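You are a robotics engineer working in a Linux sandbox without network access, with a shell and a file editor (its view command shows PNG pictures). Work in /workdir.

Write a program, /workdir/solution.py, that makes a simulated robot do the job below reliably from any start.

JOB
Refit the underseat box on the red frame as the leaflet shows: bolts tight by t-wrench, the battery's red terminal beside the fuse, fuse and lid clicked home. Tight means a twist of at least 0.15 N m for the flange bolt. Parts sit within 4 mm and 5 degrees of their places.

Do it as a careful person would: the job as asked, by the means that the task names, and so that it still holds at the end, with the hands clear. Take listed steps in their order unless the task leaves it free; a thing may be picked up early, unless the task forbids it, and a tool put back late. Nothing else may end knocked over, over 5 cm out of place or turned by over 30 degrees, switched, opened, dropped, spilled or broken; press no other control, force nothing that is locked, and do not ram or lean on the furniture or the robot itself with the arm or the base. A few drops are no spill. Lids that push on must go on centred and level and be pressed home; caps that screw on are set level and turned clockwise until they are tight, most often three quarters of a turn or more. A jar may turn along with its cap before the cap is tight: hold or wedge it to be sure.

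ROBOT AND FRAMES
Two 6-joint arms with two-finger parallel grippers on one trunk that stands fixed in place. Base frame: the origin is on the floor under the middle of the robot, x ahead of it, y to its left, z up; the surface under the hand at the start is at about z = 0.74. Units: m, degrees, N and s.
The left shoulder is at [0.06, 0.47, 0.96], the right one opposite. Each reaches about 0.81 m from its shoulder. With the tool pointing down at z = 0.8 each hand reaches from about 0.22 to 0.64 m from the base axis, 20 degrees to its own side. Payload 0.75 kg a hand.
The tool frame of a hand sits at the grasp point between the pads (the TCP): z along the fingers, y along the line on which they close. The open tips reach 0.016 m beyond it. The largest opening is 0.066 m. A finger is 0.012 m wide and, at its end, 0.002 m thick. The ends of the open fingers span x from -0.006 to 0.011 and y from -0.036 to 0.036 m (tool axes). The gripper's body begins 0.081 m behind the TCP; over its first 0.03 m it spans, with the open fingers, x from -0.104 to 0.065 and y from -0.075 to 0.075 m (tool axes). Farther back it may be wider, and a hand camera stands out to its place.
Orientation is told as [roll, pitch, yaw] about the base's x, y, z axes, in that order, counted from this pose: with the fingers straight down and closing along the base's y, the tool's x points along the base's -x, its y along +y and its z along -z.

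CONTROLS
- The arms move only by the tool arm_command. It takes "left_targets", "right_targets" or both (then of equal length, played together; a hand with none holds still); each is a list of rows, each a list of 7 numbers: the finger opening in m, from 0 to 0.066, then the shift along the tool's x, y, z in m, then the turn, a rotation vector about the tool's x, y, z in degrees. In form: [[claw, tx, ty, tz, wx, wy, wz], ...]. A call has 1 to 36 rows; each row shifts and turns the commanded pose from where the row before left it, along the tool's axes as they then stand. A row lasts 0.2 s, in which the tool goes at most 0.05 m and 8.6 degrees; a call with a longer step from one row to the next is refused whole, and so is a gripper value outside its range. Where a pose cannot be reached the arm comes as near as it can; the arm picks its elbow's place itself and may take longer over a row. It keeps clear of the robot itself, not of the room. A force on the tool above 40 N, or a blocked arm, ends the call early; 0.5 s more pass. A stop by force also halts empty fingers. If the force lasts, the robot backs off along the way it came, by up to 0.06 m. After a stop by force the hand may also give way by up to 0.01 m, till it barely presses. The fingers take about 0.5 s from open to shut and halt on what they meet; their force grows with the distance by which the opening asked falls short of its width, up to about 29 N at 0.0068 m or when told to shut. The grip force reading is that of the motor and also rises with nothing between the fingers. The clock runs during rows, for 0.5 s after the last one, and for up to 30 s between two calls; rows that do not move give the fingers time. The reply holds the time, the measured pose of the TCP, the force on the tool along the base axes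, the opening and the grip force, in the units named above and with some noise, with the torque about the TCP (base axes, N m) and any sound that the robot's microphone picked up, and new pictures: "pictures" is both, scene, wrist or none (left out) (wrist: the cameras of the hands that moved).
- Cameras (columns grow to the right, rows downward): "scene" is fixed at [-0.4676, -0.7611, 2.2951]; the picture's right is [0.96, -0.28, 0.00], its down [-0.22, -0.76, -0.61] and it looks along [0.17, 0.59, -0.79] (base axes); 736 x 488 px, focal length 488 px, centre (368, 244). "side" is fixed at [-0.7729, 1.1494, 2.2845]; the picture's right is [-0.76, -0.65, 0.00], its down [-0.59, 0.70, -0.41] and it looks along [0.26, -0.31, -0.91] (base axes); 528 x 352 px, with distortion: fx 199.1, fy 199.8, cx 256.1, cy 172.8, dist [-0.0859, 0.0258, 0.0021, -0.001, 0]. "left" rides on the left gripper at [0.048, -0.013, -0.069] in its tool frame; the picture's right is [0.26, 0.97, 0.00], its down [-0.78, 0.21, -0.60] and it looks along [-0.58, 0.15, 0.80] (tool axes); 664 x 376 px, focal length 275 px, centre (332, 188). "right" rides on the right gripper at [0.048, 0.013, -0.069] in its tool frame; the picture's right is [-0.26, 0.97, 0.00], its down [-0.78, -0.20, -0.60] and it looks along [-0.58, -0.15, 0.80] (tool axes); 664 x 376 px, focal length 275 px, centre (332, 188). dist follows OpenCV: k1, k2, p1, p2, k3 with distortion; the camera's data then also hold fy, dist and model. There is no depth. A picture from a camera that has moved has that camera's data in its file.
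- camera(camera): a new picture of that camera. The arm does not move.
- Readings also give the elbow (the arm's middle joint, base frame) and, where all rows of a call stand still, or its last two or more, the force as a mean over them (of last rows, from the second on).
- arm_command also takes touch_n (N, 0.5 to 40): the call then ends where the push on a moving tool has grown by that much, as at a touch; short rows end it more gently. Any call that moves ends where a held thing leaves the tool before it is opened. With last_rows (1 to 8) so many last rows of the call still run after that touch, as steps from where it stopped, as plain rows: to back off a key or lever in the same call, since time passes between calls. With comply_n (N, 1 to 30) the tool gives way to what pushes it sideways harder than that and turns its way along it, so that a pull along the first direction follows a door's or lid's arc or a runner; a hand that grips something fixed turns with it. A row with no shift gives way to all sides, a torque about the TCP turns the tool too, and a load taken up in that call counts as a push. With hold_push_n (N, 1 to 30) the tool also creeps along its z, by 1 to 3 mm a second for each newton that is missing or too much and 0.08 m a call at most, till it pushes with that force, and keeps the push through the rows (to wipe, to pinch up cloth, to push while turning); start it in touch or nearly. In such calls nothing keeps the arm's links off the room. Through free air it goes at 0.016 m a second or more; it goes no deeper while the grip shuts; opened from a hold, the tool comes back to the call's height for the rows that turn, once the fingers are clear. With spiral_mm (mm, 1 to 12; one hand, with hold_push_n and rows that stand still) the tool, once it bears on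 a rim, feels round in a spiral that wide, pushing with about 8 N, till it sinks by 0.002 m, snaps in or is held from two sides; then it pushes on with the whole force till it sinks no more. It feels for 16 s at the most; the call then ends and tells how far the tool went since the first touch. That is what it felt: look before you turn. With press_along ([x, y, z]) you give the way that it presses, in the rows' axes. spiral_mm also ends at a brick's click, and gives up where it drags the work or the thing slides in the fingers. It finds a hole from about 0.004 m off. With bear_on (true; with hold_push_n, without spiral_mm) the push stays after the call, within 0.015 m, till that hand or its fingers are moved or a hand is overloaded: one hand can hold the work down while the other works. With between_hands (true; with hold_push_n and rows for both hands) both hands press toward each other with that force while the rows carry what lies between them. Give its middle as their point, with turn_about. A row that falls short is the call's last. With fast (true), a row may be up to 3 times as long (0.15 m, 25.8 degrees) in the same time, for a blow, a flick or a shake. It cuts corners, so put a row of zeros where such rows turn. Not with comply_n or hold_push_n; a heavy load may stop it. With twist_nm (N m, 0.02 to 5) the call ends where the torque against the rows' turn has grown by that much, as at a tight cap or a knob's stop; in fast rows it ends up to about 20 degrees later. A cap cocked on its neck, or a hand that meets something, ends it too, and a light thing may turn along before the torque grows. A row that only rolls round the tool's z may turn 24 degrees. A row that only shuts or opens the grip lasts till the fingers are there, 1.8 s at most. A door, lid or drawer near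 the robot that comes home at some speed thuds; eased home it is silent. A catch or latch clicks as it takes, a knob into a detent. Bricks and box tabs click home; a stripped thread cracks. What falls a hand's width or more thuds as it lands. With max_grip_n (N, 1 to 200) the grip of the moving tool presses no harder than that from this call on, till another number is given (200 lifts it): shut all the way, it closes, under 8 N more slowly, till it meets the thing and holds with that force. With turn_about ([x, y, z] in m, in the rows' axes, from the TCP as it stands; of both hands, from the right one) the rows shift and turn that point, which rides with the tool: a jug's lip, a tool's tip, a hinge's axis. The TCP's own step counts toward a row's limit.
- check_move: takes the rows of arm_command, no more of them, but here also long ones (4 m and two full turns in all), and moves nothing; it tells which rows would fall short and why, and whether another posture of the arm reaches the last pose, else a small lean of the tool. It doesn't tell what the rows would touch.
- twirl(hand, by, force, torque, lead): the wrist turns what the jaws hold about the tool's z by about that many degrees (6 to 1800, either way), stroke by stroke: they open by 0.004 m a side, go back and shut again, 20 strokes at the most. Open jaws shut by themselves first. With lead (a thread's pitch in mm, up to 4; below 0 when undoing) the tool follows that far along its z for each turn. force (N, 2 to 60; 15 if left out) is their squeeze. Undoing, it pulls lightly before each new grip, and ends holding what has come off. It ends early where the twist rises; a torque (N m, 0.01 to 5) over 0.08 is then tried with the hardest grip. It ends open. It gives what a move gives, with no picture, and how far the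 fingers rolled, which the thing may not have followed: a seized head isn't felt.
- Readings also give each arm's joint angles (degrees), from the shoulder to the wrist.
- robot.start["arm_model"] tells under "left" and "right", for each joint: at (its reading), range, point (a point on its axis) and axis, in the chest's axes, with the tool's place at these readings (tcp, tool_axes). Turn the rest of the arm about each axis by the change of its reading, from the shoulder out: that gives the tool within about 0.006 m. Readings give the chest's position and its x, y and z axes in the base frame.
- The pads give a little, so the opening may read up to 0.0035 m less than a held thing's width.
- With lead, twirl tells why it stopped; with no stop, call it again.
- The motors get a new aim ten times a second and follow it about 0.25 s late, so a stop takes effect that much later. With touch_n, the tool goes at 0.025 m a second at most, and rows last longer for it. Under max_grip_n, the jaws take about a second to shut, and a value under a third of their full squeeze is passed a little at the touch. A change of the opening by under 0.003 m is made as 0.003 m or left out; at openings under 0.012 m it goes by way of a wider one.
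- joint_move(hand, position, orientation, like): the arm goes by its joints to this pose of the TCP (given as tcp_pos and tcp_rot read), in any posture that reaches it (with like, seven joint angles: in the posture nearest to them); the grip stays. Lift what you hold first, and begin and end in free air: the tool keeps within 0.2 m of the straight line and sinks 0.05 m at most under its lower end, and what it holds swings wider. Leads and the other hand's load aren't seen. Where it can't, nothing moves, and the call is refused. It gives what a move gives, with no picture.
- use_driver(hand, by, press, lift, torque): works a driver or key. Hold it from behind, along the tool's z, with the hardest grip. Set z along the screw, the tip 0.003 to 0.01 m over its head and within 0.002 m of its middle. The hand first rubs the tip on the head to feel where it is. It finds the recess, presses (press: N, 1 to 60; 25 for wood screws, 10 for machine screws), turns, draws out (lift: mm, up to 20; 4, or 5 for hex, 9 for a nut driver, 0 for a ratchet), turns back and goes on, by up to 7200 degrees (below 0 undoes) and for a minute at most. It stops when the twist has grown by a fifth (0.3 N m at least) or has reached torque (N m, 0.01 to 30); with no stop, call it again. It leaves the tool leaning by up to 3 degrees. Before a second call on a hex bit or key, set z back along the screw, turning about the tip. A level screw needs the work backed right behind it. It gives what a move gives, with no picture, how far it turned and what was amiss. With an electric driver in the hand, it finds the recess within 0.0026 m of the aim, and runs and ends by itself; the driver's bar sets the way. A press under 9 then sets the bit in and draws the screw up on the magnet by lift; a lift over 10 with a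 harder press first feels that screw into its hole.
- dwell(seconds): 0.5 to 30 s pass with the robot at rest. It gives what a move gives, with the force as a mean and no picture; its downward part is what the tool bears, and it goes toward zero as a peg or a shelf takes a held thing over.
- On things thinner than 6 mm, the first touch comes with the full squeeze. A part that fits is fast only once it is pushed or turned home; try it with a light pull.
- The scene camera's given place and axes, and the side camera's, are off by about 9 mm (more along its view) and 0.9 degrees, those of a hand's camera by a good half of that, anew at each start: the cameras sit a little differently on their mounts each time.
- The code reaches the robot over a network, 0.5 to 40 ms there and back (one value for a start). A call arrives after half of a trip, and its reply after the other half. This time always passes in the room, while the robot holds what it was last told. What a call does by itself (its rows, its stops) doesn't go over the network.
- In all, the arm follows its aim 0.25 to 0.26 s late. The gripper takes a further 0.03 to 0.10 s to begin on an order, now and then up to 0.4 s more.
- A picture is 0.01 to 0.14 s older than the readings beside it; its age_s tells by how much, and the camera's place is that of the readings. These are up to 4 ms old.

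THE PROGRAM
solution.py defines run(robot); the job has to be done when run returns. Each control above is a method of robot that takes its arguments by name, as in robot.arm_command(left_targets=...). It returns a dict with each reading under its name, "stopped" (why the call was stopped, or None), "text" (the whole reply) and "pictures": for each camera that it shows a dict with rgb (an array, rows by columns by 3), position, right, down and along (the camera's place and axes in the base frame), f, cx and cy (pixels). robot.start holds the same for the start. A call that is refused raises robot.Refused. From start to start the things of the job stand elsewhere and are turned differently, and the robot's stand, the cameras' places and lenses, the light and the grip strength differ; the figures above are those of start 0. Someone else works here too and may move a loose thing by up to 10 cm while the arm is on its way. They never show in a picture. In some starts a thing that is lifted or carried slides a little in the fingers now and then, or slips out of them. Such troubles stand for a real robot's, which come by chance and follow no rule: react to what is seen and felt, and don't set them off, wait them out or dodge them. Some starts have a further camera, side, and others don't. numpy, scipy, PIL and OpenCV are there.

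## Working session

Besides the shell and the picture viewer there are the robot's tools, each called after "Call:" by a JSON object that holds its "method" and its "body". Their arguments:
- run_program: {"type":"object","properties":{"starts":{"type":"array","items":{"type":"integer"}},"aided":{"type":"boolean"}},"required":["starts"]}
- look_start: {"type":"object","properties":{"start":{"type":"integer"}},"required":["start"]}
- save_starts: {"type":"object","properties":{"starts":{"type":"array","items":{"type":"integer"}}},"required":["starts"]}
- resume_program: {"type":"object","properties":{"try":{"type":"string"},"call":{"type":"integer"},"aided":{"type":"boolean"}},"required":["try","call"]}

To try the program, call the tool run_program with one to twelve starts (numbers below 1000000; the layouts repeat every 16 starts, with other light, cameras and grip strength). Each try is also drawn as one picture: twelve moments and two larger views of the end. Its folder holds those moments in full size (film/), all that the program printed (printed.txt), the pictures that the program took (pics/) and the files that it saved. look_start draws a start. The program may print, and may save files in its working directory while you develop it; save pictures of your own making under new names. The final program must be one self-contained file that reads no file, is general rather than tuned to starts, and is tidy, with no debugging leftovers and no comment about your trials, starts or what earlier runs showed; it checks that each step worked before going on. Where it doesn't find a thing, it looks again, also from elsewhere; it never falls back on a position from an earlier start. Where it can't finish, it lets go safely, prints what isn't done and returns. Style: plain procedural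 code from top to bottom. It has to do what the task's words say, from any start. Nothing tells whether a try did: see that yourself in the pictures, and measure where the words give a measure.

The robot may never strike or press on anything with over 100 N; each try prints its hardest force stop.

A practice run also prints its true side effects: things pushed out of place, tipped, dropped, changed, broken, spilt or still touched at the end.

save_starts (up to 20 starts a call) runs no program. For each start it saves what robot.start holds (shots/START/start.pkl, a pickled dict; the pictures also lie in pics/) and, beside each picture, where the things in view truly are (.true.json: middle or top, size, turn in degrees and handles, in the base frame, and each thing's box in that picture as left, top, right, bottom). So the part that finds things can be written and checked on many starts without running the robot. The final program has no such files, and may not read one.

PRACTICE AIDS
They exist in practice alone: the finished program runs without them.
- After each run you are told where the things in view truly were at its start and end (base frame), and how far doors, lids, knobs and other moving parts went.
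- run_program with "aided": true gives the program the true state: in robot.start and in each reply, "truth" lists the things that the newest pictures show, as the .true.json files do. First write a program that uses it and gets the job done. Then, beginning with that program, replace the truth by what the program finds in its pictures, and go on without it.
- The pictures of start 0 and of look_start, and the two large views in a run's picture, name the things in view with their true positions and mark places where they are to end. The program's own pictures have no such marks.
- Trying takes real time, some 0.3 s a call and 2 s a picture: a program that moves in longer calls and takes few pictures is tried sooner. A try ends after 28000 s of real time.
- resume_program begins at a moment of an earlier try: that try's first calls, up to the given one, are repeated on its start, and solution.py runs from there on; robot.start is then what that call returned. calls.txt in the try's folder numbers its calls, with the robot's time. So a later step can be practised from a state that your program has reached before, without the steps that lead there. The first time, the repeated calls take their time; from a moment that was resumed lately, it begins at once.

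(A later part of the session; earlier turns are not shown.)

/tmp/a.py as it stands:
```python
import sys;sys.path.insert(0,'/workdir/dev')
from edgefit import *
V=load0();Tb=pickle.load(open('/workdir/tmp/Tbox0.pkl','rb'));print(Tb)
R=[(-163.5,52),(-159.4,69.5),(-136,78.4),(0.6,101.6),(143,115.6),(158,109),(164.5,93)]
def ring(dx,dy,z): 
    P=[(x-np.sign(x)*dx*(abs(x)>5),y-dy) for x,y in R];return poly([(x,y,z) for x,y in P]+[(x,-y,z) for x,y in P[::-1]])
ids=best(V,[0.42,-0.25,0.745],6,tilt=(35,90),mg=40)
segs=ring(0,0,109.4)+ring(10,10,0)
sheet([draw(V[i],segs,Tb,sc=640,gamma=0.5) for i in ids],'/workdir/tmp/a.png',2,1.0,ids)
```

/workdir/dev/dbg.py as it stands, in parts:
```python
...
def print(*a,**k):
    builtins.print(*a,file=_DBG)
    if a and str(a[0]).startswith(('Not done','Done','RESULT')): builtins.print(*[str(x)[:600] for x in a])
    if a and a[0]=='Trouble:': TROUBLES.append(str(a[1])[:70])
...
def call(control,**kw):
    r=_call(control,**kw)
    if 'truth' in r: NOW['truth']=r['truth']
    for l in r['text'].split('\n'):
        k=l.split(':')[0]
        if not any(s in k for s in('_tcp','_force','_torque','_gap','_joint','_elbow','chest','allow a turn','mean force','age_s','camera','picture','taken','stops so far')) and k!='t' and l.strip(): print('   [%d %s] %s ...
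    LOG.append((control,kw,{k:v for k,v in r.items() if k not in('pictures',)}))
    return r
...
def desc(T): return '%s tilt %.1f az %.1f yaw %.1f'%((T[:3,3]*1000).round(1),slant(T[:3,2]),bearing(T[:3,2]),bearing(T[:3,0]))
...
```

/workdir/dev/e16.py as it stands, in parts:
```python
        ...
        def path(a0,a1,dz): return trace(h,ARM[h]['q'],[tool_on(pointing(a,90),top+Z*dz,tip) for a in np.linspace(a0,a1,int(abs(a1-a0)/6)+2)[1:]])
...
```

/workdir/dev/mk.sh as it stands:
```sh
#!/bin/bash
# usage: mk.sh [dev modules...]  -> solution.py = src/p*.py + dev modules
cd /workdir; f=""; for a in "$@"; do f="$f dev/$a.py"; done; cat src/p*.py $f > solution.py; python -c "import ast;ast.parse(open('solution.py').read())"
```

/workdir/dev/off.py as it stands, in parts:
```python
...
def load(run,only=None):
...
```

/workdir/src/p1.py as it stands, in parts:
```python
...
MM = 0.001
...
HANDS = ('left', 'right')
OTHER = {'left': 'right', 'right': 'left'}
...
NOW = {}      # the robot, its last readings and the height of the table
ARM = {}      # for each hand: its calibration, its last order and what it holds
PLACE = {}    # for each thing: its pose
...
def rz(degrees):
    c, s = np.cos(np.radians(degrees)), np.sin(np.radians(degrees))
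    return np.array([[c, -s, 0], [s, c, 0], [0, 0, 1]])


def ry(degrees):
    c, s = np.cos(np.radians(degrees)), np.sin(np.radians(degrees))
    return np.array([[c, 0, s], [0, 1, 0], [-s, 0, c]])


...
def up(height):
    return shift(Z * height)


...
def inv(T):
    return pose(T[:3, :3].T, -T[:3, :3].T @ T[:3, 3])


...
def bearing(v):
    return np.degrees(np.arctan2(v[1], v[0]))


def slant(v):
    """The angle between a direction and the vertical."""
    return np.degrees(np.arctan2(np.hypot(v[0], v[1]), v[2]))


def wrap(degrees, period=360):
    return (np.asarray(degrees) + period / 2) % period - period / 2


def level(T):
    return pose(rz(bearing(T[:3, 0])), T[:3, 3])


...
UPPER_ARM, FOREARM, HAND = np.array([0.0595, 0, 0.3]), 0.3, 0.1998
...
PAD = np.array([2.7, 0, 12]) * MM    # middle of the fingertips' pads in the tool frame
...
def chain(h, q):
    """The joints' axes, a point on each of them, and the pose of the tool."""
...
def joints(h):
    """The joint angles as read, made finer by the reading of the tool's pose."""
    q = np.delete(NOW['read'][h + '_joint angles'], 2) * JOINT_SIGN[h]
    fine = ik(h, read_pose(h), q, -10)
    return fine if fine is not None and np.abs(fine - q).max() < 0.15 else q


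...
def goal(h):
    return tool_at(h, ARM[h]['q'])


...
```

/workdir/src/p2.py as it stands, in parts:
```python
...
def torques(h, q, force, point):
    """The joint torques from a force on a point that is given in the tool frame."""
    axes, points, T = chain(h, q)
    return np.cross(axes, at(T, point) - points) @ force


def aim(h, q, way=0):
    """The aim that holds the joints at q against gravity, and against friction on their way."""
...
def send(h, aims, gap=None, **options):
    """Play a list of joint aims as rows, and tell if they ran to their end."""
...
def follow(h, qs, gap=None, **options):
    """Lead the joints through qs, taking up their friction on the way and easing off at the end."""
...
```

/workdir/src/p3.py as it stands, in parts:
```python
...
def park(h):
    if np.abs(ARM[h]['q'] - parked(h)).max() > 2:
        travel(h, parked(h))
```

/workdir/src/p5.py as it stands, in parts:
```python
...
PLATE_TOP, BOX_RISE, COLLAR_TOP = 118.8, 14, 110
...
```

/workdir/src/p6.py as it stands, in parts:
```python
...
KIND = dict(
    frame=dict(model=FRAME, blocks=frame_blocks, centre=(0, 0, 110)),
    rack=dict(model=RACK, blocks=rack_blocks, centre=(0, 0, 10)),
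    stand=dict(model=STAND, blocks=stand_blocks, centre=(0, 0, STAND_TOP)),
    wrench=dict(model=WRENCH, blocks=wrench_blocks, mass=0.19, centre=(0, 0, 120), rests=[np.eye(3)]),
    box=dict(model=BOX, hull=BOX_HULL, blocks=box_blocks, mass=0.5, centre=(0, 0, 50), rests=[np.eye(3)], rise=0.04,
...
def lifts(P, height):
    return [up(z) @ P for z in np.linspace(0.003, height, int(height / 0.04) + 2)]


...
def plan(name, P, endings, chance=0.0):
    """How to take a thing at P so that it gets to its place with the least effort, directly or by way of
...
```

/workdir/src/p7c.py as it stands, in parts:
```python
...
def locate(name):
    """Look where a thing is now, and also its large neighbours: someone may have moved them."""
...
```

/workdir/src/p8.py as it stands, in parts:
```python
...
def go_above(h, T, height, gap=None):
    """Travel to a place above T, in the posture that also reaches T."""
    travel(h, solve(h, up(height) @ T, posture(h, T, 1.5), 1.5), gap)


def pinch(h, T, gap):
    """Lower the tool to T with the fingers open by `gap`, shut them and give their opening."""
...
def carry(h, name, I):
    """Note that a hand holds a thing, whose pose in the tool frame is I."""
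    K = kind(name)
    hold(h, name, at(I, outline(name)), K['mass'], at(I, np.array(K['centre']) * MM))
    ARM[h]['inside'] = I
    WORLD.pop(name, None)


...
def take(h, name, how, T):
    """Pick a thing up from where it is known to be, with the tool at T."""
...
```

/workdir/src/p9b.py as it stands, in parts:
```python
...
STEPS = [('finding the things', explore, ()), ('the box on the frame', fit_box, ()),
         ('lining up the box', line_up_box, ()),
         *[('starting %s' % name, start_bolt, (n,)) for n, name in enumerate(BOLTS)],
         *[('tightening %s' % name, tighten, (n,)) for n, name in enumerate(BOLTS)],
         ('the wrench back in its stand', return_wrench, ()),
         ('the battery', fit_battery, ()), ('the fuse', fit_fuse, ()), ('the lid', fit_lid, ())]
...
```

```bash
cd /workdir; ls runs | tail -3; grep -v settle runs/054_start4/debug.txt | cut -c1-170 | head -70
```

```text
052_start8
053_start7
054_start4
resumed /workdir/runs/052_start4/ck_01.pkl
== step 1 ex call 112 t 255.3 cpu 0 pics 0 08:00:32
   see box [ 698.1 -450.1  739.2] tilt 0.2 az -102.4 yaw -177.8 0.46 | none
   pre box right [ 678.5 -350.9  837.2] tilt 159.5 az -15.1 yaw 178.1 [ 0.  -1.   0.1] 0.44 | none
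   [126 arm_command] stopped in row 8 (right hand): the force on the tool passed its limit at 40 N (the readings are from after the stop); the commanded pose is now the m
 ['traced', 'ex', 'take', 'line', 'follow', 'send']
Trouble: the right arm was stopped in row 8 (right hand): the force on the tool passed its limit at 40 N (the readings are from after the stop); the commanded pose is now
   put down box [ 578.2 -462.4  740. ] tilt 0.0 az 0.0 yaw 140.0
   [129 arm_command] stopped in row 7 (right hand): the force on the tool passed its limit at 40 N (the readings are from after the stop); the commanded pose is now the m
Trouble: the right arm was stopped in row 7 (right hand): the force on the tool passed its limit at 40 N (the readings are from after the stop); the commanded pose is now
   put down box [ 608.1 -477.3  740. ] tilt 0.0 az 0.0 yaw 140.0
   see box [ 611.2 -477.7  738.9] tilt 0.1 az -70.6 yaw 141.4 0.44 | none
   pre box right [ 661.5 -389.8  836.7] tilt 159.6 az -56.3 yaw 137.4 [ 0.8 -1.1  0.1] 0.4 | none
   hold box [ -5.2  -9.6 -11.2] tilt 6.6 az 77.2 yaw 2.4 0.63 0.004 tilt 5 | none
taken t 340.5 q [12.98 55.43 40.61] q-aim [-0.19  3.32  0.98] ext [0.1 6.3 2.6] F [2.6, 0.4, -11.7] None
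up 0.5 t 341.2 q [13.05 55.48 40.04] q-aim [-0.13  3.88  0.57] ext [ 1.5  3.7 -2.4] F [25.5, 5.9, -10.7] None
   [152 arm_command] stopped in row 1 (right hand): the force on the tool passed its limit at 40 N (the readings are from after the stop); the commanded pose is now the m
dwell t 346.5 q [13.04 55.42 39.55] q-aim [0.02 1.85 0.36] ext [-0.7  4.8  4.7] F [-13.9, -3.1, -6.7] None
dwell t 350.0 q [13.  55.5 39.4] q-aim [-0.03  1.92  0.21] ext [-0.   4.5  3.9] F [-10.5, -1.5, -6.7] None
dwell t 353.5 q [13.  55.5 39.3] q-aim [-0.03  1.92  0.11] ext [-0.5  4.9  3.8] F [-8.6, -1.9, -7.6] None
down 1.0 t 354.2 q [13.01 55.59 40.51] q-aim [-0.02  1.02  1.02] ext [-0.   1.  -0.5] F [5.5, 0.7, -2.9] None
up 0.5 t 354.9 q [13.01 55.44 39.88] q-aim [-0.02  1.37  0.39] ext [-1.4  5.5  6.5] F [-22.1, -5.3, -6.5] None
up 1.0 t 355.7 q [13.01 55.57 39.84] q-aim [-0.02  2.    0.35] ext [ 0.8  2.4 -0.2] F [8.0, 2.4, -5.6] None
up 1.5 t 356.4 q [13.02 55.59 39.81] q-aim [-0.01  2.51  0.32] ext [ 1.4  1.8 -1.7] F [14.8, 4.4, -5.8] None
up 2.0 t 357.1 q [13.01 55.54 39.83] q-aim [-0.01  2.96  0.34] ext [ 1.1  2.6 -1.9] F [18.8, 4.3, -7.7] None
up 2.5 t 358.1 q [13.   55.54 39.73] q-aim [-0.03  3.46  0.24] ext [ 1.7  2.8 -2.3] F [21.5, 5.7, -8.5] None
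up 3.0 t 358.8 q [13.03 55.44 39.76] q-aim [0.   3.86 0.27] ext [ 1.5  4.  -2. ] F [23.5, 5.7, -10.7] None
   [164 arm_command] stopped in row 1 (right hand): the force on the tool passed its limit at 40 N (the readings are from after the stop); the commanded pose is now the m
dwell t 364.1 q [13.   55.42 40.02] q-aim [-0.01  1.88  0.77] ext [ 0.6  1.9 -0.6] F [8.9, 2.3, -5.0] None
dwell t 367.6 q [13.  55.4 40. ] q-aim [-0.01  1.86  0.74] ext [ 1.3  2.4 -0.1] F [7.0, 3.1, -5.5] None
dwell t 371.1 q [13.  55.4 40.1] q-aim [-0.01  1.86  0.84] ext [0.3 3.  0.5] F [5.9, 1.4, -6.4] None
down 1.0 t 371.8 q [13.  55.8 39.8] q-aim [-0.01  1.26  0.54] ext [-1.   4.8  6. ] F [-21.8, -4.7, -5.1] None
== step -1 end call 169 t 371.8 cpu 15 pics 7 08:01:22
   put down box [ 552.  -374.3  740. ] tilt 0.0 az 0.0 yaw 0.0
 ['traced', 'recover', 'put_down', 'go_above', 'travel']
Trouble: there is no free way for the right arm
   put down box [ 552.  -374.3  740. ] tilt 0.0 az 0.0 yaw 0.0
Trouble: there is no free way for the right arm
   put down box [ 552.  -374.3  740. ] tilt 0.0 az 0.0 yaw 0.0
Trouble: there is no free way for the right arm
   put down box [ 552.  -374.3  740. ] tilt 0.0 az 0.0 yaw 0.0
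Trouble: there is no free way for the right arm
   put down box [ 552.  -374.3  740. ] tilt 0.0 az 0.0 yaw 0.0
Trouble: there is no free way for the right arm
Not done: ex
RESULT t 379.8 cpu 20 calls 63 pics 7 troubles ['the right arm was stopped in row 8 (right hand): the force on the tool', 'the right arm was stopped in row 7 (right hand)
```

```bash
cd /workdir; export OMP_NUM_THREADS=1; cat > tmp/f1.py <<'E'
import sys;sys.path.insert(0,'/workdir/dev')
from off import *
import re
np.set_printoptions(precision=2)
for run in ('053_start7','054_start4'):
    V,L=load(run,lambda v:False)
    lines=[l for l in open('runs/%s/debug.txt'%run) if ' q-aim ' in l]
    for l in lines[::1]:
        t=float(l.split(' t ')[1].split()[0]);r=next(x[2] for x in L if x[2].get('t')==t)
        e=np.array(l.split('q-aim [')[1].split(']')[0].split(),float)
        NOW['read']=r;h='right';q=joints(h);F=np.array(r[h+'_wrist_force']);M=np.array(r[h+'_ft_torque'])
        print(l[:9],q[:3],e,'wrist',torques(h,q,F,-HAND*Z)[:3],'F',F,'M',M)
E
python tmp/f1.py | awk 'NR<40 || NR>62'
```

```text
taken t 3 [-7.2 46.9 52.4] [0.1  2.17 0.9 ] wrist [-0.01  5.14  1.11] F [14.9 -1.9 -6.2] M [-0.48  0.26  0.02]
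up 0.5 t  [-7.13 46.86 52.39] [0.17 2.63 1.04] wrist [-0.12  6.01  1.28] F [17.5 -2.4 -7.2] M [-0.6   0.22  0.05]
up 1.0 t  [-7.26 46.84 52.37] [0.04 3.11 1.17] wrist [0.28 7.39 2.14] F [16.5 -1.6 -9.9] M [-0.6   0.19  0.04]
up 1.5 t  [-7.32 46.65 51.96] [-0.02  3.42  0.91] wrist [-0.27  7.46  2.44] F [ 14.1  -2.3 -10.4] M [-0.62  0.16  0.04]
up 2.0 t  [-7.31 46.36 51.53] [-0.01  3.62  0.63] wrist [0.07 7.74 3.45] F [  6.5  -0.7 -12.5] M [-0.64 -0.27 -0.03]
up 2.5 t  [-7.3 46.  51.1] [-0.    3.77  0.35] wrist [-0.01  8.2   3.08] F [ 12.3  -1.6 -11.9] M [-0.63  0.    0.01]
up 3.0 t  [-7.33 45.31 51.13] [-0.04  3.58  0.53] wrist [-0.11  7.61  2.68] F [ 13.2  -1.9 -10.5] M [-0.32  0.2   0.02]
up 3.5 t  [-7.33 45.07 50.71] [-0.03  3.83  0.26] wrist [0.3  8.37 3.16] F [ 12.8  -1.1 -11.9] M [-0.65 -0.09  0.03]
up 4.0 t  [-7.33 44.35 50.84] [-0.03  3.62  0.54] wrist [-0.27  7.51  3.06] F [  9.4  -1.7 -11.1] M [-0.66 -0.1   0.01]
up 4.5 t  [-7.3 44.  50.6] [-0.    3.77  0.45] wrist [0.07 7.88 2.84] F [ 13.5  -1.6 -10.6] M [-0.56  0.12  0.01]
up 5.0 t  [-7.34 43.06 50.5 ] [-0.04  3.33  0.5 ] wrist [-0.06  6.59  0.87] F [25.6 -3.4 -4.5] M [-0.46  0.27  0.04]
up 5.5 t  [-7.3  42.76 50.63] [-0.    3.53  0.78] wrist [-0.43  7.54  2.52] F [14.9 -2.7 -9.3] M [-0.4   0.09  0.04]
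up 6.0 t  [-7.35 42.41 50.11] [-0.05  3.68  0.41] wrist [-0.08  7.48  1.91] F [20.6 -2.8 -7.3] M [-0.57  0.21  0.05]
up 6.5 t  [-7.35 41.6  50.23] [-0.06  3.36  0.68] wrist [0.14 7.1  1.79] F [19.9 -2.3 -6.6] M [-0.56  0.21  0.02]
up 7.0 t  [-7.36 40.98 50.22] [-0.06  3.24  0.82] wrist [0.03 7.52 1.88] F [21.3 -2.7 -6.7] M [-0.57  0.23  0.08]
up 7.5 t  [-7.3  40.45 50.25] [-0.01  3.22  1.  ] wrist [-0.02  7.84  2.45] F [17.6 -2.3 -8.4] M [-0.61  0.04  0.04]
up 8.0 t  [-7.34 40.16 49.94] [-0.04  3.43  0.84] wrist [-0.32  6.96  2.69] F [10.9 -2.  -9. ] M [-0.55  0.03  0.01]
up 8.5 t  [-7.32 39.78 49.71] [-0.02  3.55  0.76] wrist [0.38 7.64 3.35] F [  8.6  -0.4 -11.1] M [-0.59 -0.13  0.  ]
up 9.0 t  [-7.33 38.85 49.75] [-0.03  3.12  0.95] wrist [0.32 6.92 1.54] F [21.8 -2.2 -4.6] M [-0.37  0.31  0.03]
up 9.5 t  [-7.3 38.5 49.7] [-0.    3.27  1.05] wrist [0.09 7.16 2.37] F [15.4 -1.8 -7.4] M [-0.62  0.15  0.01]
up 10.0 t [-7.32 38.35 49.26] [-0.02  3.62  0.76] wrist [0.38 7.53 3.48] F [  7.2  -0.2 -11.3] M [-0.62 -0.24 -0.06]
up 10.5 t [-7.34 37.42 49.35] [-0.05  3.19  1.  ] wrist [0.15 6.98 1.63] F [21.6 -2.5 -4.2] M [-0.6   0.36  0.  ]
up 11.0 t [-7.34 37.02 49.53] [-0.05  3.29  1.33] wrist [-0.07  7.78  3.17] F [11.4 -1.6 -9.9] M [-0.57  0.02 -0.02]
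up 11.5 t [-7.35 36.9  48.74] [-0.05  3.66  0.69] wrist [0.61 8.24 3.56] F [ 10.6  -0.2 -11.1] M [-0.58 -0.2  -0.06]
up 12.0 t [-7.4 35.8 48.9] [-0.1   3.07  1.  ] wrist [-0.19  6.63  1.02] F [25.6 -3.7 -1. ] M [-0.58  0.32  0.02]
dwell t 3 [-7.36 35.7  48.88] [-0.06  2.97  0.98] wrist [-0.29  6.99  1.78] F [20.4 -3.2 -4. ] M [-0.37  0.22  0.09]
dwell t 3 [-7.35 35.58 48.94] [-0.05  2.85  1.04] wrist [-0.65  6.35  1.73] F [17.4 -3.5 -4.1] M [-0.42  0.23  0.11]
dwell t 3 [-7.37 35.43 49.01] [-0.07  2.7   1.11] wrist [0.58 6.09 1.8 ] F [15.7 -0.9 -4.5] M [-0.41  0.18  0.06]
down 1.0  [-7.37 35.4  49.04] [-0.07  1.67  0.84] wrist [0.47 3.04 0.98] F [ 7.1  0.  -2.6] M [-0.53  0.15 -0.03]
down 2.0  [-7.34 35.43 49.71] [-0.04  0.7   1.2 ] wrist [0.02 0.85 0.46] F [ 0.3  0.  -1.5] M [-0.45  0.37  0.07]
down 3.0  [-7.35 36.61 49.82] [-0.05  0.88  1.02] wrist [0.01 0.94 1.2 ] F [-6.1  0.8 -4.4] M [-0.45 -0.11  0.04]
down 4.0  [-7.34 38.   49.68] [-0.05  1.27  0.58] wrist [-0.19  1.32  1.96] F [-11.3   1.1  -7. ] M [-0.55 -0.06  0.  ]
down 5.0  [-7.35 38.56 50.26] [-0.05  0.83  0.86] wrist [-0.26  1.05  0.49] F [ 0.9 -0.6 -1.6] M [-0.38  0.31  0.07]
down 6.0  [-7.32 39.84 50.34] [-0.02  1.11  0.64] wrist [0.1  1.53 1.63] F [-7.1  1.1 -5.4] M [-0.58 -0.18 -0.01]
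down 7.0  [-7.31 40.75 50.49] [-0.01  1.02  0.49] wrist [-0.04  0.97  0.6 ] F [-0.6  0.  -2. ] M [-0.61 -0.09  0.01]
down 8.0  [-7.3 41.8 50.5] [-0.    1.07  0.2 ] wrist [0.07 1.09 0.67] F [-0.6  0.2 -2.2] M [-0.54  0.03  0.01]
down 9.0  [-7.3  42.43 51.64] [-0.    0.7   1.03] wrist [0.38 0.97 0.54] F [ 0.   0.7 -1.8] M [-0.52  0.31  0.05]
down 10.0 [-7.31 43.84 51.57] [-0.01  1.1   0.67] wrist [0.24 0.86 1.29] F [-7.5  1.4 -3.6] M [-0.63 -0.13 -0.04]
up 0.5 t  [-7.33 43.85 51.61] [-0.03  1.62  0.71] wrist [-0.17  2.95  0.85] F [ 6.9 -1.2 -3.5] M [-0.42  0.3   0.06]
dwell t 4 [-7.41 33.9  51.61] [-0.11  3.17  0.71] wrist [0.26 7.1  1.79] F [20.1 -2.1 -4.4] M [-0.51  0.32  0.01]
dwell t 4 [-7.42 33.74 51.75] [-0.12  3.01  0.85] wrist [-0.37  6.66  1.82] F [17.4 -3.  -4.7] M [-0.53  0.27  0.  ]
dwell t 4 [-7.39 33.64 51.77] [-0.09  2.91  0.87] wrist [0.23 6.12 1.8 ] F [15.1 -1.5 -4.8] M [-0.5   0.23 -0.02]
down 1.0  [-7.4  33.74 51.47] [-0.1   2.01  0.57] wrist [0.27 3.3  3.14] F [-10.5   1.9 -11.4] M [-0.55 -0.19 -0.03]
down 2.0  [-7.41 33.97 51.62] [-0.12  1.23  0.72] wrist [0.04 1.16 1.58] F [-7.8  1.1 -5.9] M [-0.65  0.07  0.01]
down 3.0  [-7.43 35.15 51.56] [-0.14  1.41  0.66] wrist [0.41 1.37 2.65] F [-16.1   2.9  -9.8] M [-0.44 -0.25 -0.06]
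down 4.0  [-7.43 35.66 51.83] [-0.13  0.92  0.93] wrist [-0.1   0.63  0.36] F [ 0.  -0.2 -1.2] M [-0.5   0.35  0.  ]
down 5.0  [-7.41 36.74 51.78] [-0.11  1.    0.88] wrist [-0.21  1.18  1.73] F [-9.3  0.8 -6. ] M [-0.64 -0.15 -0.03]
down 6.0  [-7.38 37.85 51.8 ] [-0.09  1.12  0.9 ] wrist [0.14 1.25 2.05] F [-11.8   1.8  -6.9] M [-0.4  -0.11 -0.01]
down 7.0  [-7.43 38.62 51.97] [-0.13  0.88  1.07] wrist [-0.14  0.95  0.85] F [-2.8  0.1 -2.8] M [-0.41  0.09 -0.01]
down 8.0  [-7.39 39.97 51.85] [-0.09  1.23  0.95] wrist [-0.26  1.39  2.65] F [-16.8   1.7  -8.3] M [-0.47 -0.28  0.03]
down 9.0  [-7.37 40.6  52.16] [-0.08  0.87  1.26] wrist [-0.35  1.19  1.21] F [-5.   0.  -3.8] M [-0.57  0.02  0.01]
down 10.0 [-7.37 41.77 52.15] [-0.07  1.04  1.25] wrist [0.3  1.56 2.71] F [-16.5   2.7  -7.9] M [-0.45 -0.29  0.03]
taken t 3 [12.98 55.43 40.61] [-0.19  3.32  0.98] wrist [-0.11  7.01  3.41] F [  2.6   0.4 -11.7] M [ 0.77 -0.37  0.04]
up 0.5 t  [13.05 55.48 40.04] [-0.13  3.88  0.57] wrist [-0.    8.61  2.44] F [ 25.5   5.9 -10.7] M [ 0.65 -0.05 -0.05]
dwell t 3 [13.04 55.42 39.55] [0.02 1.85 0.36] wrist [0.07 2.53 2.37] F [-13.9  -3.1  -6.7] M [ 0.44 -0.49  0.07]
dwell t 3 [13.  55.5 39.4] [-0.03  1.92  0.21] wrist [0.52 2.88 2.27] F [-10.5  -1.5  -6.7] M [ 0.44 -0.43  0.03]
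dwell t 3 [13.  55.5 39.3] [-0.03  1.92  0.11] wrist [0.05 3.56 2.49] F [-8.6 -1.9 -7.6] M [ 0.49 -0.45  0.01]
down 1.0  [13.01 55.59 40.51] [-0.02  1.02  1.02] wrist [-0.32  2.17  0.69] F [ 5.5  0.7 -2.9] M [ 0.4  -0.08 -0.01]
up 0.5 t  [13.01 55.44 39.88] [-0.02  1.37  0.39] wrist [-0.11  1.65  2.57] F [-22.1  -5.3  -6.5] M [ 0.47 -0.47  0.05]
up 1.0 t  [13.01 55.57 39.84] [-0.02  2.    0.35] wrist [0.31 4.02 1.44] F [ 8.   2.4 -5.6] M [ 0.63 -0.05 -0.06]
up 1.5 t  [13.02 55.59 39.81] [-0.01  2.51  0.32] wrist [0.55 4.78 1.3 ] F [14.8  4.4 -5.8] M [ 0.56 -0.08 -0.06]
up 2.0 t  [13.01 55.54 39.83] [-0.01  2.96  0.34] wrist [-0.03  6.25  1.76] F [18.8  4.3 -7.7] M [ 0.53 -0.12 -0.01]
up 2.5 t  [13.   55.54 39.73] [-0.03  3.46  0.24] wrist [0.42 7.   1.93] F [21.5  5.7 -8.5] M [ 0.41 -0.11 -0.06]
up 3.0 t  [13.03 55.44 39.76] [0.   3.86 0.27] wrist [0.15 8.47 2.54] F [ 23.5   5.7 -10.7] M [ 0.36 -0.13 -0.06]
dwell t 3 [13.   55.42 40.02] [-0.01  1.88  0.77] wrist [0.14 3.75 1.23] F [ 8.9  2.3 -5. ] M [ 0.35 -0.12 -0.06]
dwell t 3 [13.  55.4 40. ] [-0.01  1.86  0.74] wrist [0.84 3.89 1.43] F [ 7.   3.1 -5.5] M [ 0.39 -0.12 -0.05]
dwell t 3 [13.  55.4 40.1] [-0.01  1.86  0.84] wrist [0.02 4.27 1.74] F [ 5.9  1.4 -6.4] M [ 0.43 -0.21 -0.05]
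down 1.0  [13.  55.8 39.8] [-0.01  1.26  0.54] wrist [0.19 0.95 2.18] F [-21.8  -4.7  -5.1] M [ 0.5  -0.39  0.05]
```

```bash
cd /workdir; export OMP_NUM_THREADS=1; cat > tmp/f2.py <<'E'
import sys;sys.path.insert(0,'/workdir/dev')
from off import *
np.set_printoptions(precision=1)
def own(h,q):
    axes, points, T = chain(h, q)
    shoulder, elbow, wrist = points[1:4]
    links = ((0.8, 0.3 * shoulder + 0.7 * elbow, 2), (0.35, 0.65 * elbow + 0.35 * wrist, 3),(0.45, 0.15 * elbow + 0.85 * wrist, 4), (0.85, wrist + 0.07 * T[:3, 2], 6))
    o = np.zeros(6)
    for mass, centre, n in links: o[:n] -= 9.81 * mass * np.cross(axes[:n], centre - points[:n])[:, 2]
    return o
for run in ['052_start%d'%i for i in range(1,9)]:
    V,L=load(run,lambda v:False);last={}
    for i,(n,kw,r) in enumerate(L):
        if 'left_tcp_pos' not in r: continue
        NOW['read']=r
        for h in HANDS:
            q=joints(h);F=np.array(r[h+'_wrist_force']);e=torques(h,q,F,-HAND*Z)
            if e[1]>6.3 and h+'_targets' in kw: print(run,i+1,h,q[:3],'dq',(q-last[h])[:3],'own',own(h,q)[1:3],'e',e[1:3],'F',F,'gap',r[h+'_finger_gap'])
            last[h]=q
E
python tmp/f2.py
```

```text
052_start1 1392 left [-30.2  54.   49.1] dq [ 0.   0.  -3.1] own [10.1  4.1] e [10.6  2.1] F [ 29.4 -16.8 -15. ] gap 0.0388
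052_start2 144 right [-10.3  44.8  56.8] dq [ 0.  -1.7 -3.4] own [9.4 3.9] e [6.8 1. ] F [21.6 -4.3 -8. ] gap 0.004
052_start4 139 right [13.2 51.3 48.6] dq [-0.2 -0.3 -4. ] own [10.   4.1] e [8.4 1.8] F [ 25.9   5.8 -10.6] gap 0.004
```

```bash
cd /workdir; for i in 1 2 3 4 5 6 7 8; do echo "start $i: $(grep '== step' runs/052_start$i/debug.txt | awk '{for(i=1;i<=NF;i++) if($i=="call") printf "%s:%s ", $3, $(i+1)}')"; done
cat > dev/e32.py <<'E'
def ex():
    name='battery'
    locate(name)
    h='left';P=PLACE[name]
    how=min(KIND[name]['grips'],key=lambda g:np.linalg.norm((P@g['tool'])[:3,2]-rz(-17.5)@ry(155)@Z)+np.linalg.norm((P@g['tool'])[:3,0]-rz(163)@X))
    T=P@how['tool'];print(desc(T))
    park(OTHER[h]);go_above(h,T,0.04,0.066);pinch(h,T,0.06)
    carry(h,name,inv(how['tool']));ARM[h].update(grip=how,taken=goal(h))
    def rep(tag):
        r=NOW['read'];q=joints(h);ext=torques(h,q,np.array(r[h+'_wrist_force']),-HAND*Z)
        print(tag,'t',r['t'],'q',q[:3].round(2),'q-aim',(q-ARM[h]['aim'])[:3].round(2),'ext',ext[:3].round(1),'F',r[h+'_wrist_force'],r['stopped'])
    rep('taken')
    q=joints(h)
    a=aim(h,q,np.array([0,0,-0.9,0,0,0]))
    for k in range(1,30):
        if not send(h,[a-[0,0.5*k,0,0,0,0]],pictures='none'): break
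        rep('up %.1f'%(0.5*k))
    for k in range(2): call('dwell',seconds=3);rep('dwell')
    for speed in (0.5,1,2,3):
        q1=joints(h)
        qs=list(np.linspace(q1,q-[0,2,0,0,0,0],14));follow(h,qs,pictures='none');rep('down')
        a=aim(h,joints(h),np.array([0,-1,-0.9,0,0,0]))
        ok=send(h,[a-[0,k,0,0,0,0] for k in np.arange(0,14,speed)],pictures='none');rep('speed %s %s'%(speed,ok))
    raise KeyboardInterrupt
STEPS[1]=('ex',ex,())
E
dev/mk.sh dbg stop e32
```

```text
start 1: 0:3 1:104 2:148 3:163 4:257 5:311 6:373 7:433 8:623 9:809 10:992 11:1337 12:1371 -1:1403 
start 2: 0:3 1:100 2:163 3:210 4:266 5:346 6:410 7:474 8:712 9:890 10:1074 11:1224 12:1306 -1:1337 
start 3: 0:3 1:114 2:157 3:171 4:235 5:289 6:379 7:445 8:644 9:966 10:1158 11:1313 12:1346 13:1421 14:1537 -1:1571 
start 4: 0:3 1:111 -1:146 
start 5: 0:3 1:104 -1:140 
start 6: 0:3 1:109 2:153 3:201 4:266 5:328 6:395 7:461 -1:723 
start 7: 0:3 1:143 -1:220 
start 8: 0:3 1:109 -1:146 
```

Call:
{"method": "resume_program", "body": {"try": "052_start1", "call": 104, "aided": true}}

```text
start 1: the program ran to its end; ended at 286 s after 24 calls; force stops 0; side effects: none; picture: runs/055_start1/film.png
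truly, at the start (base frame, m): underseat box middle [0.561, -0.474, 0.795], turned -5.0 degrees; slim battery middle [0.625, 0.154, 0.787], turned 74.0 degrees; flange bolt middle [0.354, 0.322, 0.747], turned 143.0 degrees; flange bolt middle [0.394, 0.195, 0.749], turned -175.0 degrees; flange bolt middle [0.341, 0.216, 0.747], turned 139.0 degrees; flange bolt middle [0.375, 0.156, 0.747], turned 147.0 degrees; fuse block middle [0.472, 0.202, 0.753], turned 7.0 degrees; battery lid middle [0.589, 0.307, 0.749], turned -94.0 degrees; short t-wrench middle [0.445, 0.39, 0.83], turned 0.0 degrees
truly, at the end (base frame, m): underseat box middle [0.561, -0.474, 0.795], turned -5.0 degrees; slim battery middle [0.625, 0.154, 0.787], turned 74.0 degrees; flange bolt middle [0.394, 0.195, 0.749], turned -175.0 degrees; flange bolt middle [0.341, 0.216, 0.747], turned 139.0 degrees; fuse block middle [0.472, 0.202, 0.753], turned 7.0 degrees; battery lid middle [0.589, 0.307, 0.749], turned -94.0 degrees; short t-wrench middle [0.445, 0.39, 0.83], turned 0.0 degrees; lid middle [0.293, -0.811, 1.121], turned 177.0 degrees; spray can middle [0.293, -0.811, 1.037], turned 177.0 degrees; motor oil bottle middle [0.144, -0.805, 1.059], turned -180.0 degrees; lid middle [0.144, -0.805, 1.163], turned -180.0 degrees; coolant bottle middle [0.432, -0.807, 1.059], turned 176.0 degrees; lid middle [0.432, -0.807, 1.163], turned 176.0 degrees
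Not done: ex
RESULT t 285.7 cpu 2 calls 24 pics 6 troubles ['a place is out of reach of the left arm', 'a place is out of reach of the left arm', 'a place is out of reach of the left arm']
```

```bash
cd /workdir; d=$(ls -d runs/* | tail -1); grep -v settle $d/debug.txt | cut -c1-170 | head -70
```

```text
resumed /workdir/runs/052_start1/ck_01.pkl
== step 1 ex call 105 t 238.8 cpu 1 pics 0 08:07:48
   see battery [626.7 154.1 739.1] tilt 0.1 az 144.5 yaw 73.6 0.5 | TRUE off [ 1.6  0.1 -4.5] yaw 74 tilt 0
   see lid [590.5 306.9 739.7] tilt 0.3 az 76.2 yaw -94.6 0.51 | TRUE off [ 1.5  0.1 -0.3] yaw -94 tilt 0
[626.7 154.1 821.4] tilt 167.9 az -16.5 yaw 163.6
 ['traced', 'ex', 'go_above', 'travel']
Trouble: a place is out of reach of the left arm
   see battery [626.9 153.5 738.8] tilt 0.2 az 128.7 yaw 73.8 0.49 | TRUE off [ 1.9 -0.4 -4.8] yaw 74 tilt 0
   see lid [591.5 307.3 739.5] tilt 0.3 az 75.5 yaw -93.8 0.46 | TRUE off [ 2.5  0.4 -0.5] yaw -94 tilt 0
[626.9 153.6 821.1] tilt 167.9 az -16.6 yaw 163.8
 ['traced', 'ex', 'go_above', 'travel']
Trouble: a place is out of reach of the left arm
   see battery [626.7 153.8 738.6] tilt 0.1 az 102.3 yaw 73.5 0.53 | TRUE off [ 1.7 -0.1 -5. ] yaw 74 tilt 0
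   see lid [590.7 306.7 739.8] tilt 0.4 az 79.7 yaw -93.7 0.46 | TRUE off [ 1.7 -0.1 -0.2] yaw -94 tilt 0
[626.8 154.  820.9] tilt 167.9 az -17.0 yaw 163.6
 ['traced', 'ex', 'go_above', 'travel']
Trouble: a place is out of reach of the left arm
== step -1 end call 126 t 283.9 cpu 2 pics 6 08:08:07
Not done: ex
RESULT t 285.7 cpu 2 calls 24 pics 6 troubles ['a place is out of reach of the left arm', 'a place is out of reach of the left arm', 'a place is out of reach of the left 
```

```bash
cd /workdir; python - <<'E'
s=open('dev/e32.py').read()
a=s.index("    how=min(");b=s.index("\n",a)
s=s[:a]+"    how=min(KIND[name]['grips'],key=lambda g:abs(slant((P@g['tool'])[:3,2])-155)+abs(wrap(bearing((P@g['tool'])[:3,2])+17))+abs(wrap(bearing((P@g['tool'])[:3,0])-163)))"+s[b:]
open('dev/e32.py','w').write(s)
E
dev/mk.sh dbg stop e32
```

```text
(no output)
```

Call:
{"method": "resume_program", "body": {"try": "052_start1", "call": 104, "aided": true}}

```text
start 1: the program ran to its end; ended at 308 s after 43 calls; force stops 10, the hardest at 40 N; side effects: slim battery is still touched; picture: runs/056_start1/film.png
truly, at the start (base frame, m): underseat box middle [0.561, -0.474, 0.795], turned -5.0 degrees; slim battery middle [0.625, 0.154, 0.787], turned 74.0 degrees; flange bolt middle [0.354, 0.322, 0.747], turned 143.0 degrees; flange bolt middle [0.394, 0.195, 0.749], turned -175.0 degrees; flange bolt middle [0.341, 0.216, 0.747], turned 139.0 degrees; flange bolt middle [0.375, 0.156, 0.747], turned 147.0 degrees; fuse block middle [0.472, 0.202, 0.753], turned 7.0 degrees; battery lid middle [0.589, 0.307, 0.749], turned -94.0 degrees; short t-wrench middle [0.445, 0.39, 0.83], turned 0.0 degrees
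truly, at the end (base frame, m): underseat box middle [0.561, -0.474, 0.795], turned -5.0 degrees; slim battery middle [0.576, 0.177, 0.793], turned 74.0 degrees; flange bolt middle [0.394, 0.195, 0.749], turned -175.0 degrees; flange bolt middle [0.341, 0.216, 0.747], turned 139.0 degrees; fuse block middle [0.472, 0.202, 0.753], turned 7.0 degrees; battery lid middle [0.589, 0.307, 0.749], turned -94.0 degrees; leaflet middle [0.816, 0.107, 0.873], turned -95.0 degrees; short t-wrench middle [0.445, 0.39, 0.83], turned 0.0 degrees; lid middle [0.293, -0.811, 1.121], turned 177.0 degrees; spray can middle [0.293, -0.811, 1.037], turned 177.0 degrees; motor oil bottle middle [0.144, -0.805, 1.059], turned -180.0 degrees; coolant bottle middle [0.432, -0.807, 1.059], turned 176.0 degrees; lid middle [0.432, -0.807, 1.163], turned 176.0 degrees
Not done: ex
RESULT t 307.7 cpu 3 calls 43 pics 2 troubles ['the left arm was stopped in row 3 (left hand): the force on the tool p', 'the left arm was stopped in row 4 (left hand): the force on the tool p', 'the left arm was stopped in row 4 (left hand): the force on the tool p', 'the left arm was stopped in row 5 (left hand): the force on the tool p', 'the left arm was stopped in row 5 (left hand): the force on the tool p']
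```

```bash
cd /workdir; d=$(ls -d runs/* | tail -1); grep -v settle $d/debug.txt | cut -c1-170 | head -70
```

```text
resumed /workdir/runs/052_start1/ck_01.pkl
== step 1 ex call 105 t 238.8 cpu 0 pics 0 08:08:34
   see battery [626.6 154.3 739.3] tilt 0.1 az 144.8 yaw 73.8 0.5 | TRUE off [ 1.5  0.3 -4.4] yaw 74 tilt 0
   see lid [590.3 307.  739.9] tilt 0.2 az 83.2 yaw -94.5 0.53 | TRUE off [ 1.3  0.1 -0.1] yaw -94 tilt 0
[623.9 155.1 821.3] tilt 154.9 az -16.3 yaw 163.8
taken t 258.4 q [-30.3  54.3  51.9] q-aim [0.02 1.3  0.63] ext [-0.   0.1 -1.3] F [10.7, -6.3, 0.8] None
up 0.5 t 259.2 q [-30.33  54.23  51.86] q-aim [-0.03  2.34  1.47] ext [0.4 5.  3.2] F [-4.6, 3.5, -9.3] None
up 1.0 t 259.9 q [-30.3  54.3  51.2] q-aim [0.   2.91 0.81] ext [-0.   5.6  3.2] F [-2.7, 1.5, -10.2] None
up 1.5 t 260.6 q [-30.3  54.2  51.2] q-aim [0.   3.31 0.81] ext [-0.2  7.2  1.7] F [16.7, -10.2, -11.1] None
up 2.0 t 261.3 q [-30.33  54.24  51.2 ] q-aim [-0.03  3.85  0.81] ext [-0.3  8.5  3.1] F [9.6, -6.2, -14.0] None
up 2.5 t 262.0 q [-30.33  54.22  51.18] q-aim [-0.03  4.33  0.79] ext [-0.2  9.4  2.3] F [20.4, -12.3, -14.5] None
up 3.0 t 262.7 q [-30.3  54.2  51.2] q-aim [0.   4.81 0.81] ext [-0.1 10.5  3.2] F [17.8, -10.7, -16.8] None
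   [122 arm_command] stopped in row 1 (left hand): the force on the tool passed its limit at 40 N (the readings are from after the stop); the commanded pose is now the me
dwell t 267.9 q [-30.31  54.09  51.25] q-aim [0.01 1.95 0.63] ext [-0.1  3.   2.7] F [-9.5, 5.3, -6.3] None
dwell t 271.4 q [-30.32  54.14  51.02] q-aim [0.01 2.   0.39] ext [-0.3  3.2  2. ] F [-3.6, 1.5, -5.9] None
down t 275.3 q [-30.3  54.   51.5] q-aim [0.   3.61 0.6 ] ext [-0.5  7.5  1.5] F [18.7, -12.0, -11.4] None
   [127 arm_command] stopped in row 9 (left hand): the force on the tool passed its limit at 40 N (the readings are from after the stop); the commanded pose is now the me
speed 0.5 False t 278.3 q [-30.3  53.9  50.9] q-aim [0.03 1.94 0.85] ext [0.1 2.5 2.4] F [-9.4, 5.6, -5.4] None
down t 282.0 q [-30.31  53.76  51.88] q-aim [-0.01  3.37  0.98] ext [-0.3  7.7  2.2] F [14.0, -8.8, -12.1] None
   [130 arm_command] stopped in row 7 (left hand): the force on the tool passed its limit at 40 N (the readings are from after the stop); the commanded pose is now the me
speed 1 False t 284.5 q [-30.3  53.7  51.1] q-aim [0.03 1.94 0.85] ext [0.2 2.6 2.8] F [-12.6, 7.8, -5.9] None
down t 288.2 q [-30.28  53.56  52.28] q-aim [0.02 3.17 1.38] ext [0.1 7.6 2. ] F [15.6, -9.0, -11.9] None
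   [133 arm_command] stopped in row 4 (left hand): the force on the tool passed its limit at 40 N (the readings are from after the stop); the commanded pose is now the me
speed 2 False t 290.2 q [-30.33  53.47  52.47] q-aim [0.02 1.93 0.97] ext [0.1 3.7 2.6] F [-5.3, 3.4, -7.1] None
down t 293.9 q [-30.32  53.38  51.44] q-aim [-0.02  2.99  0.54] ext [-0.5  6.   0.5] F [21.1, -13.3, -8.2] None
   [136 arm_command] stopped in row 4 (left hand): the force on the tool passed its limit at 40 N (the readings are from after the stop); the commanded pose is now the me
speed 3 False t 295.9 q [-30.33  53.34  51.68] q-aim [0.02 1.96 0.96] ext [-0.2  3.7  3.1] F [-10.3, 5.6, -7.6] None
== step -1 end call 137 t 295.9 cpu 1 pics 2 08:08:58
   put down battery [328.4  -4.2 740. ] tilt 0.0 az 0.0 yaw 0.0
   [138 arm_command] stopped in row 3 (left hand): the force on the tool passed its limit at 40 N (the readings are from after the stop); the commanded pose is now the me
 ['traced', 'recover', 'put_down', 'go_above', 'travel', 'follow', 'send']
Trouble: the left arm was stopped in row 3 (left hand): the force on the tool passed its limit at 40 N (the readings are from after the stop); the commanded pose is now t
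   put down battery [328.4  -4.2 740. ] tilt 0.0 az 0.0 yaw 0.0
   [140 arm_command] stopped in row 4 (left hand): the force on the tool passed its limit at 40 N (the readings are from after the stop); the commanded pose is now the me
Trouble: the left arm was stopped in row 4 (left hand): the force on the tool passed its limit at 40 N (the readings are from after the stop); the commanded pose is now t
   put down battery [328.4  -4.2 740. ] tilt 0.0 az 0.0 yaw 0.0
   [142 arm_command] stopped in row 4 (left hand): the force on the tool passed its limit at 40 N (the readings are from after the stop); the commanded pose is now the me
Trouble: the left arm was stopped in row 4 (left hand): the force on the tool passed its limit at 40 N (the readings are from after the stop); the commanded pose is now t
   put down battery [328.4  -4.2 740. ] tilt 0.0 az 0.0 yaw 0.0
   [144 arm_command] stopped in row 5 (left hand): the force on the tool passed its limit at 40 N (the readings are from after the stop); the commanded pose is now the me
Trouble: the left arm was stopped in row 5 (left hand): the force on the tool passed its limit at 40 N (the readings are from after the stop); the commanded pose is now t
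   put down battery [328.4  -4.2 740. ] tilt 0.0 az 0.0 yaw 0.0
   [146 arm_command] stopped in row 5 (left hand): the force on the tool passed its limit at 40 N (the readings are from after the stop); the commanded pose is now the me
Trouble: the left arm was stopped in row 5 (left hand): the force on the tool passed its limit at 40 N (the readings are from after the stop); the commanded pose is now t
Not done: ex
RESULT t 307.7 cpu 3 calls 43 pics 2 troubles ['the left arm was stopped in row 3 (left hand): the force on the tool p', 'the left arm was stopped in row 4 (left hand): t
```

```bash
cd /workdir; export OMP_NUM_THREADS=1; cat > tmp/f3.py <<'E'
exec(open('tmp/f2.py').read().split('for run in')[0])
for run,h,lo,hi,m in (('056_start1','left',30,50,.45),('054_start4','right',10,40,.5),('052_start3','left',1346,1421,.45),('052_start2','left',1306,1340,.45),('052_start7','right',160,220,.5)):
    V,L=load(run,lambda v:False);print(run)
    for i,(n,kw,r) in enumerate(L):
        if 'left_tcp_pos' not in r or not lo<=i<=hi or n=='joint_move': continue
        NOW['read']=r
        q=joints(h);F=np.array(r[h+'_wrist_force']);e=torques(h,q,F,-HAND*Z)
        if r[h+'_finger_force']>10 and h+'_targets' in kw: print('  ',i+1,q[:3],q[4].round(),'G %.1f'%(own(h,q)[1]+torques(h,q,-9.81*m*Z,PAD)[1]),'e',e[1:3],'z',r[h+'_tcp_pos'][2],(r['stopped'] or '')[:17],len(kw[h+'_targets']))
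E
python tmp/f3.py
```

```text
056_start1
   31 [-30.3  53.4  51.4] 51.0 G 13.0 e [6.  0.5] z 0.8328  16
   32 [-30.3  53.3  51.7] 51.0 G 12.9 e [ 0.7 -0.2] z 0.8323 stopped in row 4  5
   34 [-30.1  53.1  53.7] 52.0 G 12.8 e [-0.7  0.5] z 0.821 stopped in row 3  26
   36 [-30.3  52.9  53. ] 55.0 G 12.8 e [0.5 0.6] z 0.8224 stopped in row 4  28
   38 [-30.5  52.6  53. ] 58.0 G 12.7 e [0.3 1.2] z 0.8227 stopped in row 4  29
   40 [-30.7  52.5  51.8] 63.0 G 12.6 e [0.9 0.2] z 0.8269 stopped in row 5  28
   42 [-30.9  52.5  51. ] 68.0 G 12.5 e [0.4 1.2] z 0.828 stopped in row 5  29
054_start4
   14 [13.4 51.5 53.4] 56.0 G 13.0 e [0. 0.] z 0.8363  2
   15 [13.4 51.4 49.3] 62.0 G 13.1 e [1.1 0.9] z 0.8571 stopped in row 8  8
   18 [15.  49.4 54.5] 68.0 G 12.6 e [1.  2.2] z 0.8471 stopped in row 7  10
   21 [13.3 53.1 41.9] 78.0 G 13.0 e [2.4 2.6] z 0.8782  8
   22 [13.6 55.3 45.6] 72.0 G 13.0 e [2.  1.1] z 0.8377  10
   37 [13.2 55.8 44.7] 72.0 G 13.1 e [-0.6  1. ] z 0.8368  2
   38 [13.  55.4 40.6] 78.0 G 13.1 e [7.  3.4] z 0.8606  8
   40 [13.  55.5 40. ] 78.0 G 13.1 e [8.6 2.4] z 0.8632  1
   41 [13.  55.4 40.1] 77.0 G 13.1 e [1.3 1.2] z 0.8631 stopped in row 1  1
052_start3
   1370 [-15.9  47.7  61.9] 60.0 G 12.1 e [-0.6  0.3] z 0.8212  2
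   1371 [-15.9  45.4  58.9] 65.0 G 12.1 e [4.2 1.1] z 0.8576  7
   1373 [-16.4  45.2  57.3] 71.0 G 12.0 e [1.2 0.1] z 0.8664 stopped in row 5  18
   1375 [-16.4  44.1  61.3] 72.0 G 11.8 e [0.8 2. ] z 0.8552 stopped in row 3  36
   1377 [-65.5  52.5  44.5] 95.0 G 12.1 e [3.6 1.8] z 0.8633  34
   1378 [-65.6  54.6  48.4] 89.0 G 12.1 e [2.9 2. ] z 0.8228  11
   1401 [-65.8  53.8  50.2] 87.0 G 12.1 e [ 0.2 -1.6] z 0.8211  2
   1402 [-65.8  51.2  47.8] 92.0 G 12.0 e [4.5 0.5] z 0.8583  8
   1404 [-37.4  28.4  70.4] 71.0 G 10.6 e [1.8 1.3] z 0.9541  24
   1406 [-37.5  33.2  78.7] 58.0 G 10.8 e [2.9 3.1] z 0.8709  13
   1407 [-37.6  33.3  78.7] 58.0 G 10.8 e [2.6 1.4] z 0.8702  3
   1408 [-37.6  33.3  78.6] 58.0 G 10.8 e [2.4 1.5] z 0.8702  3
   1409 [-37.6  33.3  78.6] 59.0 G 10.8 e [1.6 2.8] z 0.8701  3
   1410 [-37.6  33.3  78.6] 59.0 G 10.8 e [2.3 1.4] z 0.8703  3
   1411 [-37.6  34.3  79.2] 57.0 G 10.8 e [2.4 1.8] z 0.8581  6
   1413 [-37.5  36.1  80.2] 54.0 G 10.9 e [2.5 1.4] z 0.8385  8
052_start2
   1326 [-30.2  62.5  34.1] 64.0 G 13.4 e [-0.3 -1.2] z 0.8249  2
   1327 [-30.2  61.8  28.2] 71.0 G 13.4 e [3.3 2.3] z 0.8617  8
   1328 [-29.7  62.1  30. ] 71.0 G 13.4 e [1.  1.7] z 0.8466 stopped in row 3  36
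   1330 [-29.5  62.4  32.5] 71.0 G 13.3 e [1.3 2. ] z 0.8285 stopped in row 3  31
   1332 [-29.7  62.6  30.4] 75.0 G 13.3 e [2.1 0.7] z 0.8353 stopped in row 4  36
   1334 [-29.9  62.4  30.7] 78.0 G 13.2 e [1.3 0.8] z 0.8342 stopped in row 4  31
   1336 [-26.4  62.1  27.7] 83.0 G 13.1 e [1.7 0.5] z 0.8513 stopped in row 7  36
   1338 [-26.7  62.4  28.8] 85.0 G 13.1 e [0.5 1.2] z 0.842 stopped in row 3  34
   1340 [-26.6  62.2  29. ] 88.0 G 13.0 e [0.6 1.3] z 0.8427 stopped in row 5  31
052_start7
   166 [-7.6 49.1 55.2] 77.0 G 12.3 e [ 0.2 -0.3] z 0.8389  2
   167 [-7.6 47.  52. ] 82.0 G 12.3 e [5.  3.4] z 0.8759  7
   169 [-4.7 46.8 50.2] 85.0 G 12.2 e [1.9 0.7] z 0.886 stopped in row 4  29
   172 [-10.7  51.2  44.2] 87.0 G 12.6 e [4.5 1.2] z 0.8816  8
   173 [-10.6  53.   48.3] 81.0 G 12.6 e [3.7 2.5] z 0.842  10
   189 [-7.5 52.1 49.7] 80.0 G 12.6 e [0.8 0.2] z 0.8385  2
   190 [-7.4 50.6 45.9] 85.0 G 12.5 e [6.1 1.3] z 0.8722  7
   192 [-6.8 50.7 43.9] 89.0 G 12.5 e [1.9 0.7] z 0.8833 stopped in row 4  31
   195 [-9.  51.3 44.2] 87.0 G 12.6 e [5.1 2.5] z 0.8791  5
   196 [-8.9 53.2 47.9] 82.0 G 12.6 e [3.8 3.2] z 0.8413  11
   209 [-5.9 43.5 66.5] 61.0 G 12.0 e [0.4 0.1] z 0.8378  2
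   210 [-6.  41.3 63.5] 67.0 G 12.0 e [4.8 2.2] z 0.8736  7
   212 [-6.6 40.3 58.7] 77.0 G 11.9 e [1.3 0.5] z 0.9054 stopped in row 5  25
   215 [-8.2 34.7 75.4] 62.0 G 11.2 e [4.8 1.8] z 0.8766  5
   216 [-8.5 37.2 78.2] 57.0 G 11.2 e [2.4 0.5] z 0.8417  11
```

```bash
cd /workdir; cat > dev/e33.py <<'E'
def own(h,q):
    axes, points, T = chain(h, q)
    shoulder, elbow, wrist = points[1:4]
    links = ((0.8, 0.3 * shoulder + 0.7 * elbow, 2), (0.35, 0.65 * elbow + 0.35 * wrist, 3),(0.45, 0.15 * elbow + 0.85 * wrist, 4), (0.85, wrist + 0.07 * T[:3, 2], 6))
    o = np.zeros(6)
    for mass, centre, n in links: o[:n] -= 9.81 * mass * np.cross(axes[:n], centre - points[:n])[:, 2]
    return o+torques(h, q, -9.81 * ARM[h]['mass'] * Z, ARM[h]['centre'])
def ex():
    name='box'
    seat = level(PLACE['frame']) @ up(BOX_RISE * MM)
    locate(name)
    h, how, T, places, left = plan(name, PLACE[name], [lifts(up(0.02) @ seat, 0.125)], 0)
    park(OTHER[h]);take(h, name, how, T)
    def rep(tag):
        r=NOW['read'];q=joints(h);ext=torques(h,q,np.array(r[h+'_wrist_force']),-HAND*Z)
        print(tag,'t',r['t'],'q',q[:3].round(2),'G %.2f'%own(h,q)[1],'q-aim',(q-ARM[h]['aim'])[:3].round(2),'ext',ext[:3].round(1),'F',r[h+'_wrist_force'],r['stopped'])
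    rep('taken');q0=joints(h)
    for top,speeds,dq3 in ((0,(0.4,0.8,1.2,1.8),0),(9,(1,1.6,2.4,3.2),0),(1,(0.2,0.4),-14),(6,(0.4,0.8),-14)):
        for speed in speeds:
            q=q0-[0,top,-dq3,0,dq3,0]
            a=aim(h,joints(h),np.array([0,-1,-1,0,0,0]))
            if joints(h)[1]>q[1]:
                send(h,list(np.linspace(a,a-[0,joints(h)[1]-q[1]+1,0,0,0,0],36)),pictures='none')
            follow(h,list(np.linspace(joints(h),q,14)),pictures='none');rep('down')
            a=aim(h,joints(h),np.array([0,-1,-1,0,0,0]))-[0,0.3,0,0,0,0]
            ok=send(h,[a]*2+[a-[0,k,0,0,0,0] for k in np.arange(speed,min(8.01,30*speed),speed)],pictures='none');rep('speed %s %s'%(speed,ok))
            if ok:
                for k in range(2): call('dwell',seconds=0.5);rep('   dwell')
    raise KeyboardInterrupt
STEPS[1]=('ex',ex,())
def recover(): pass
E
dev/mk.sh dbg stop e33
```

```text
(no output)
```

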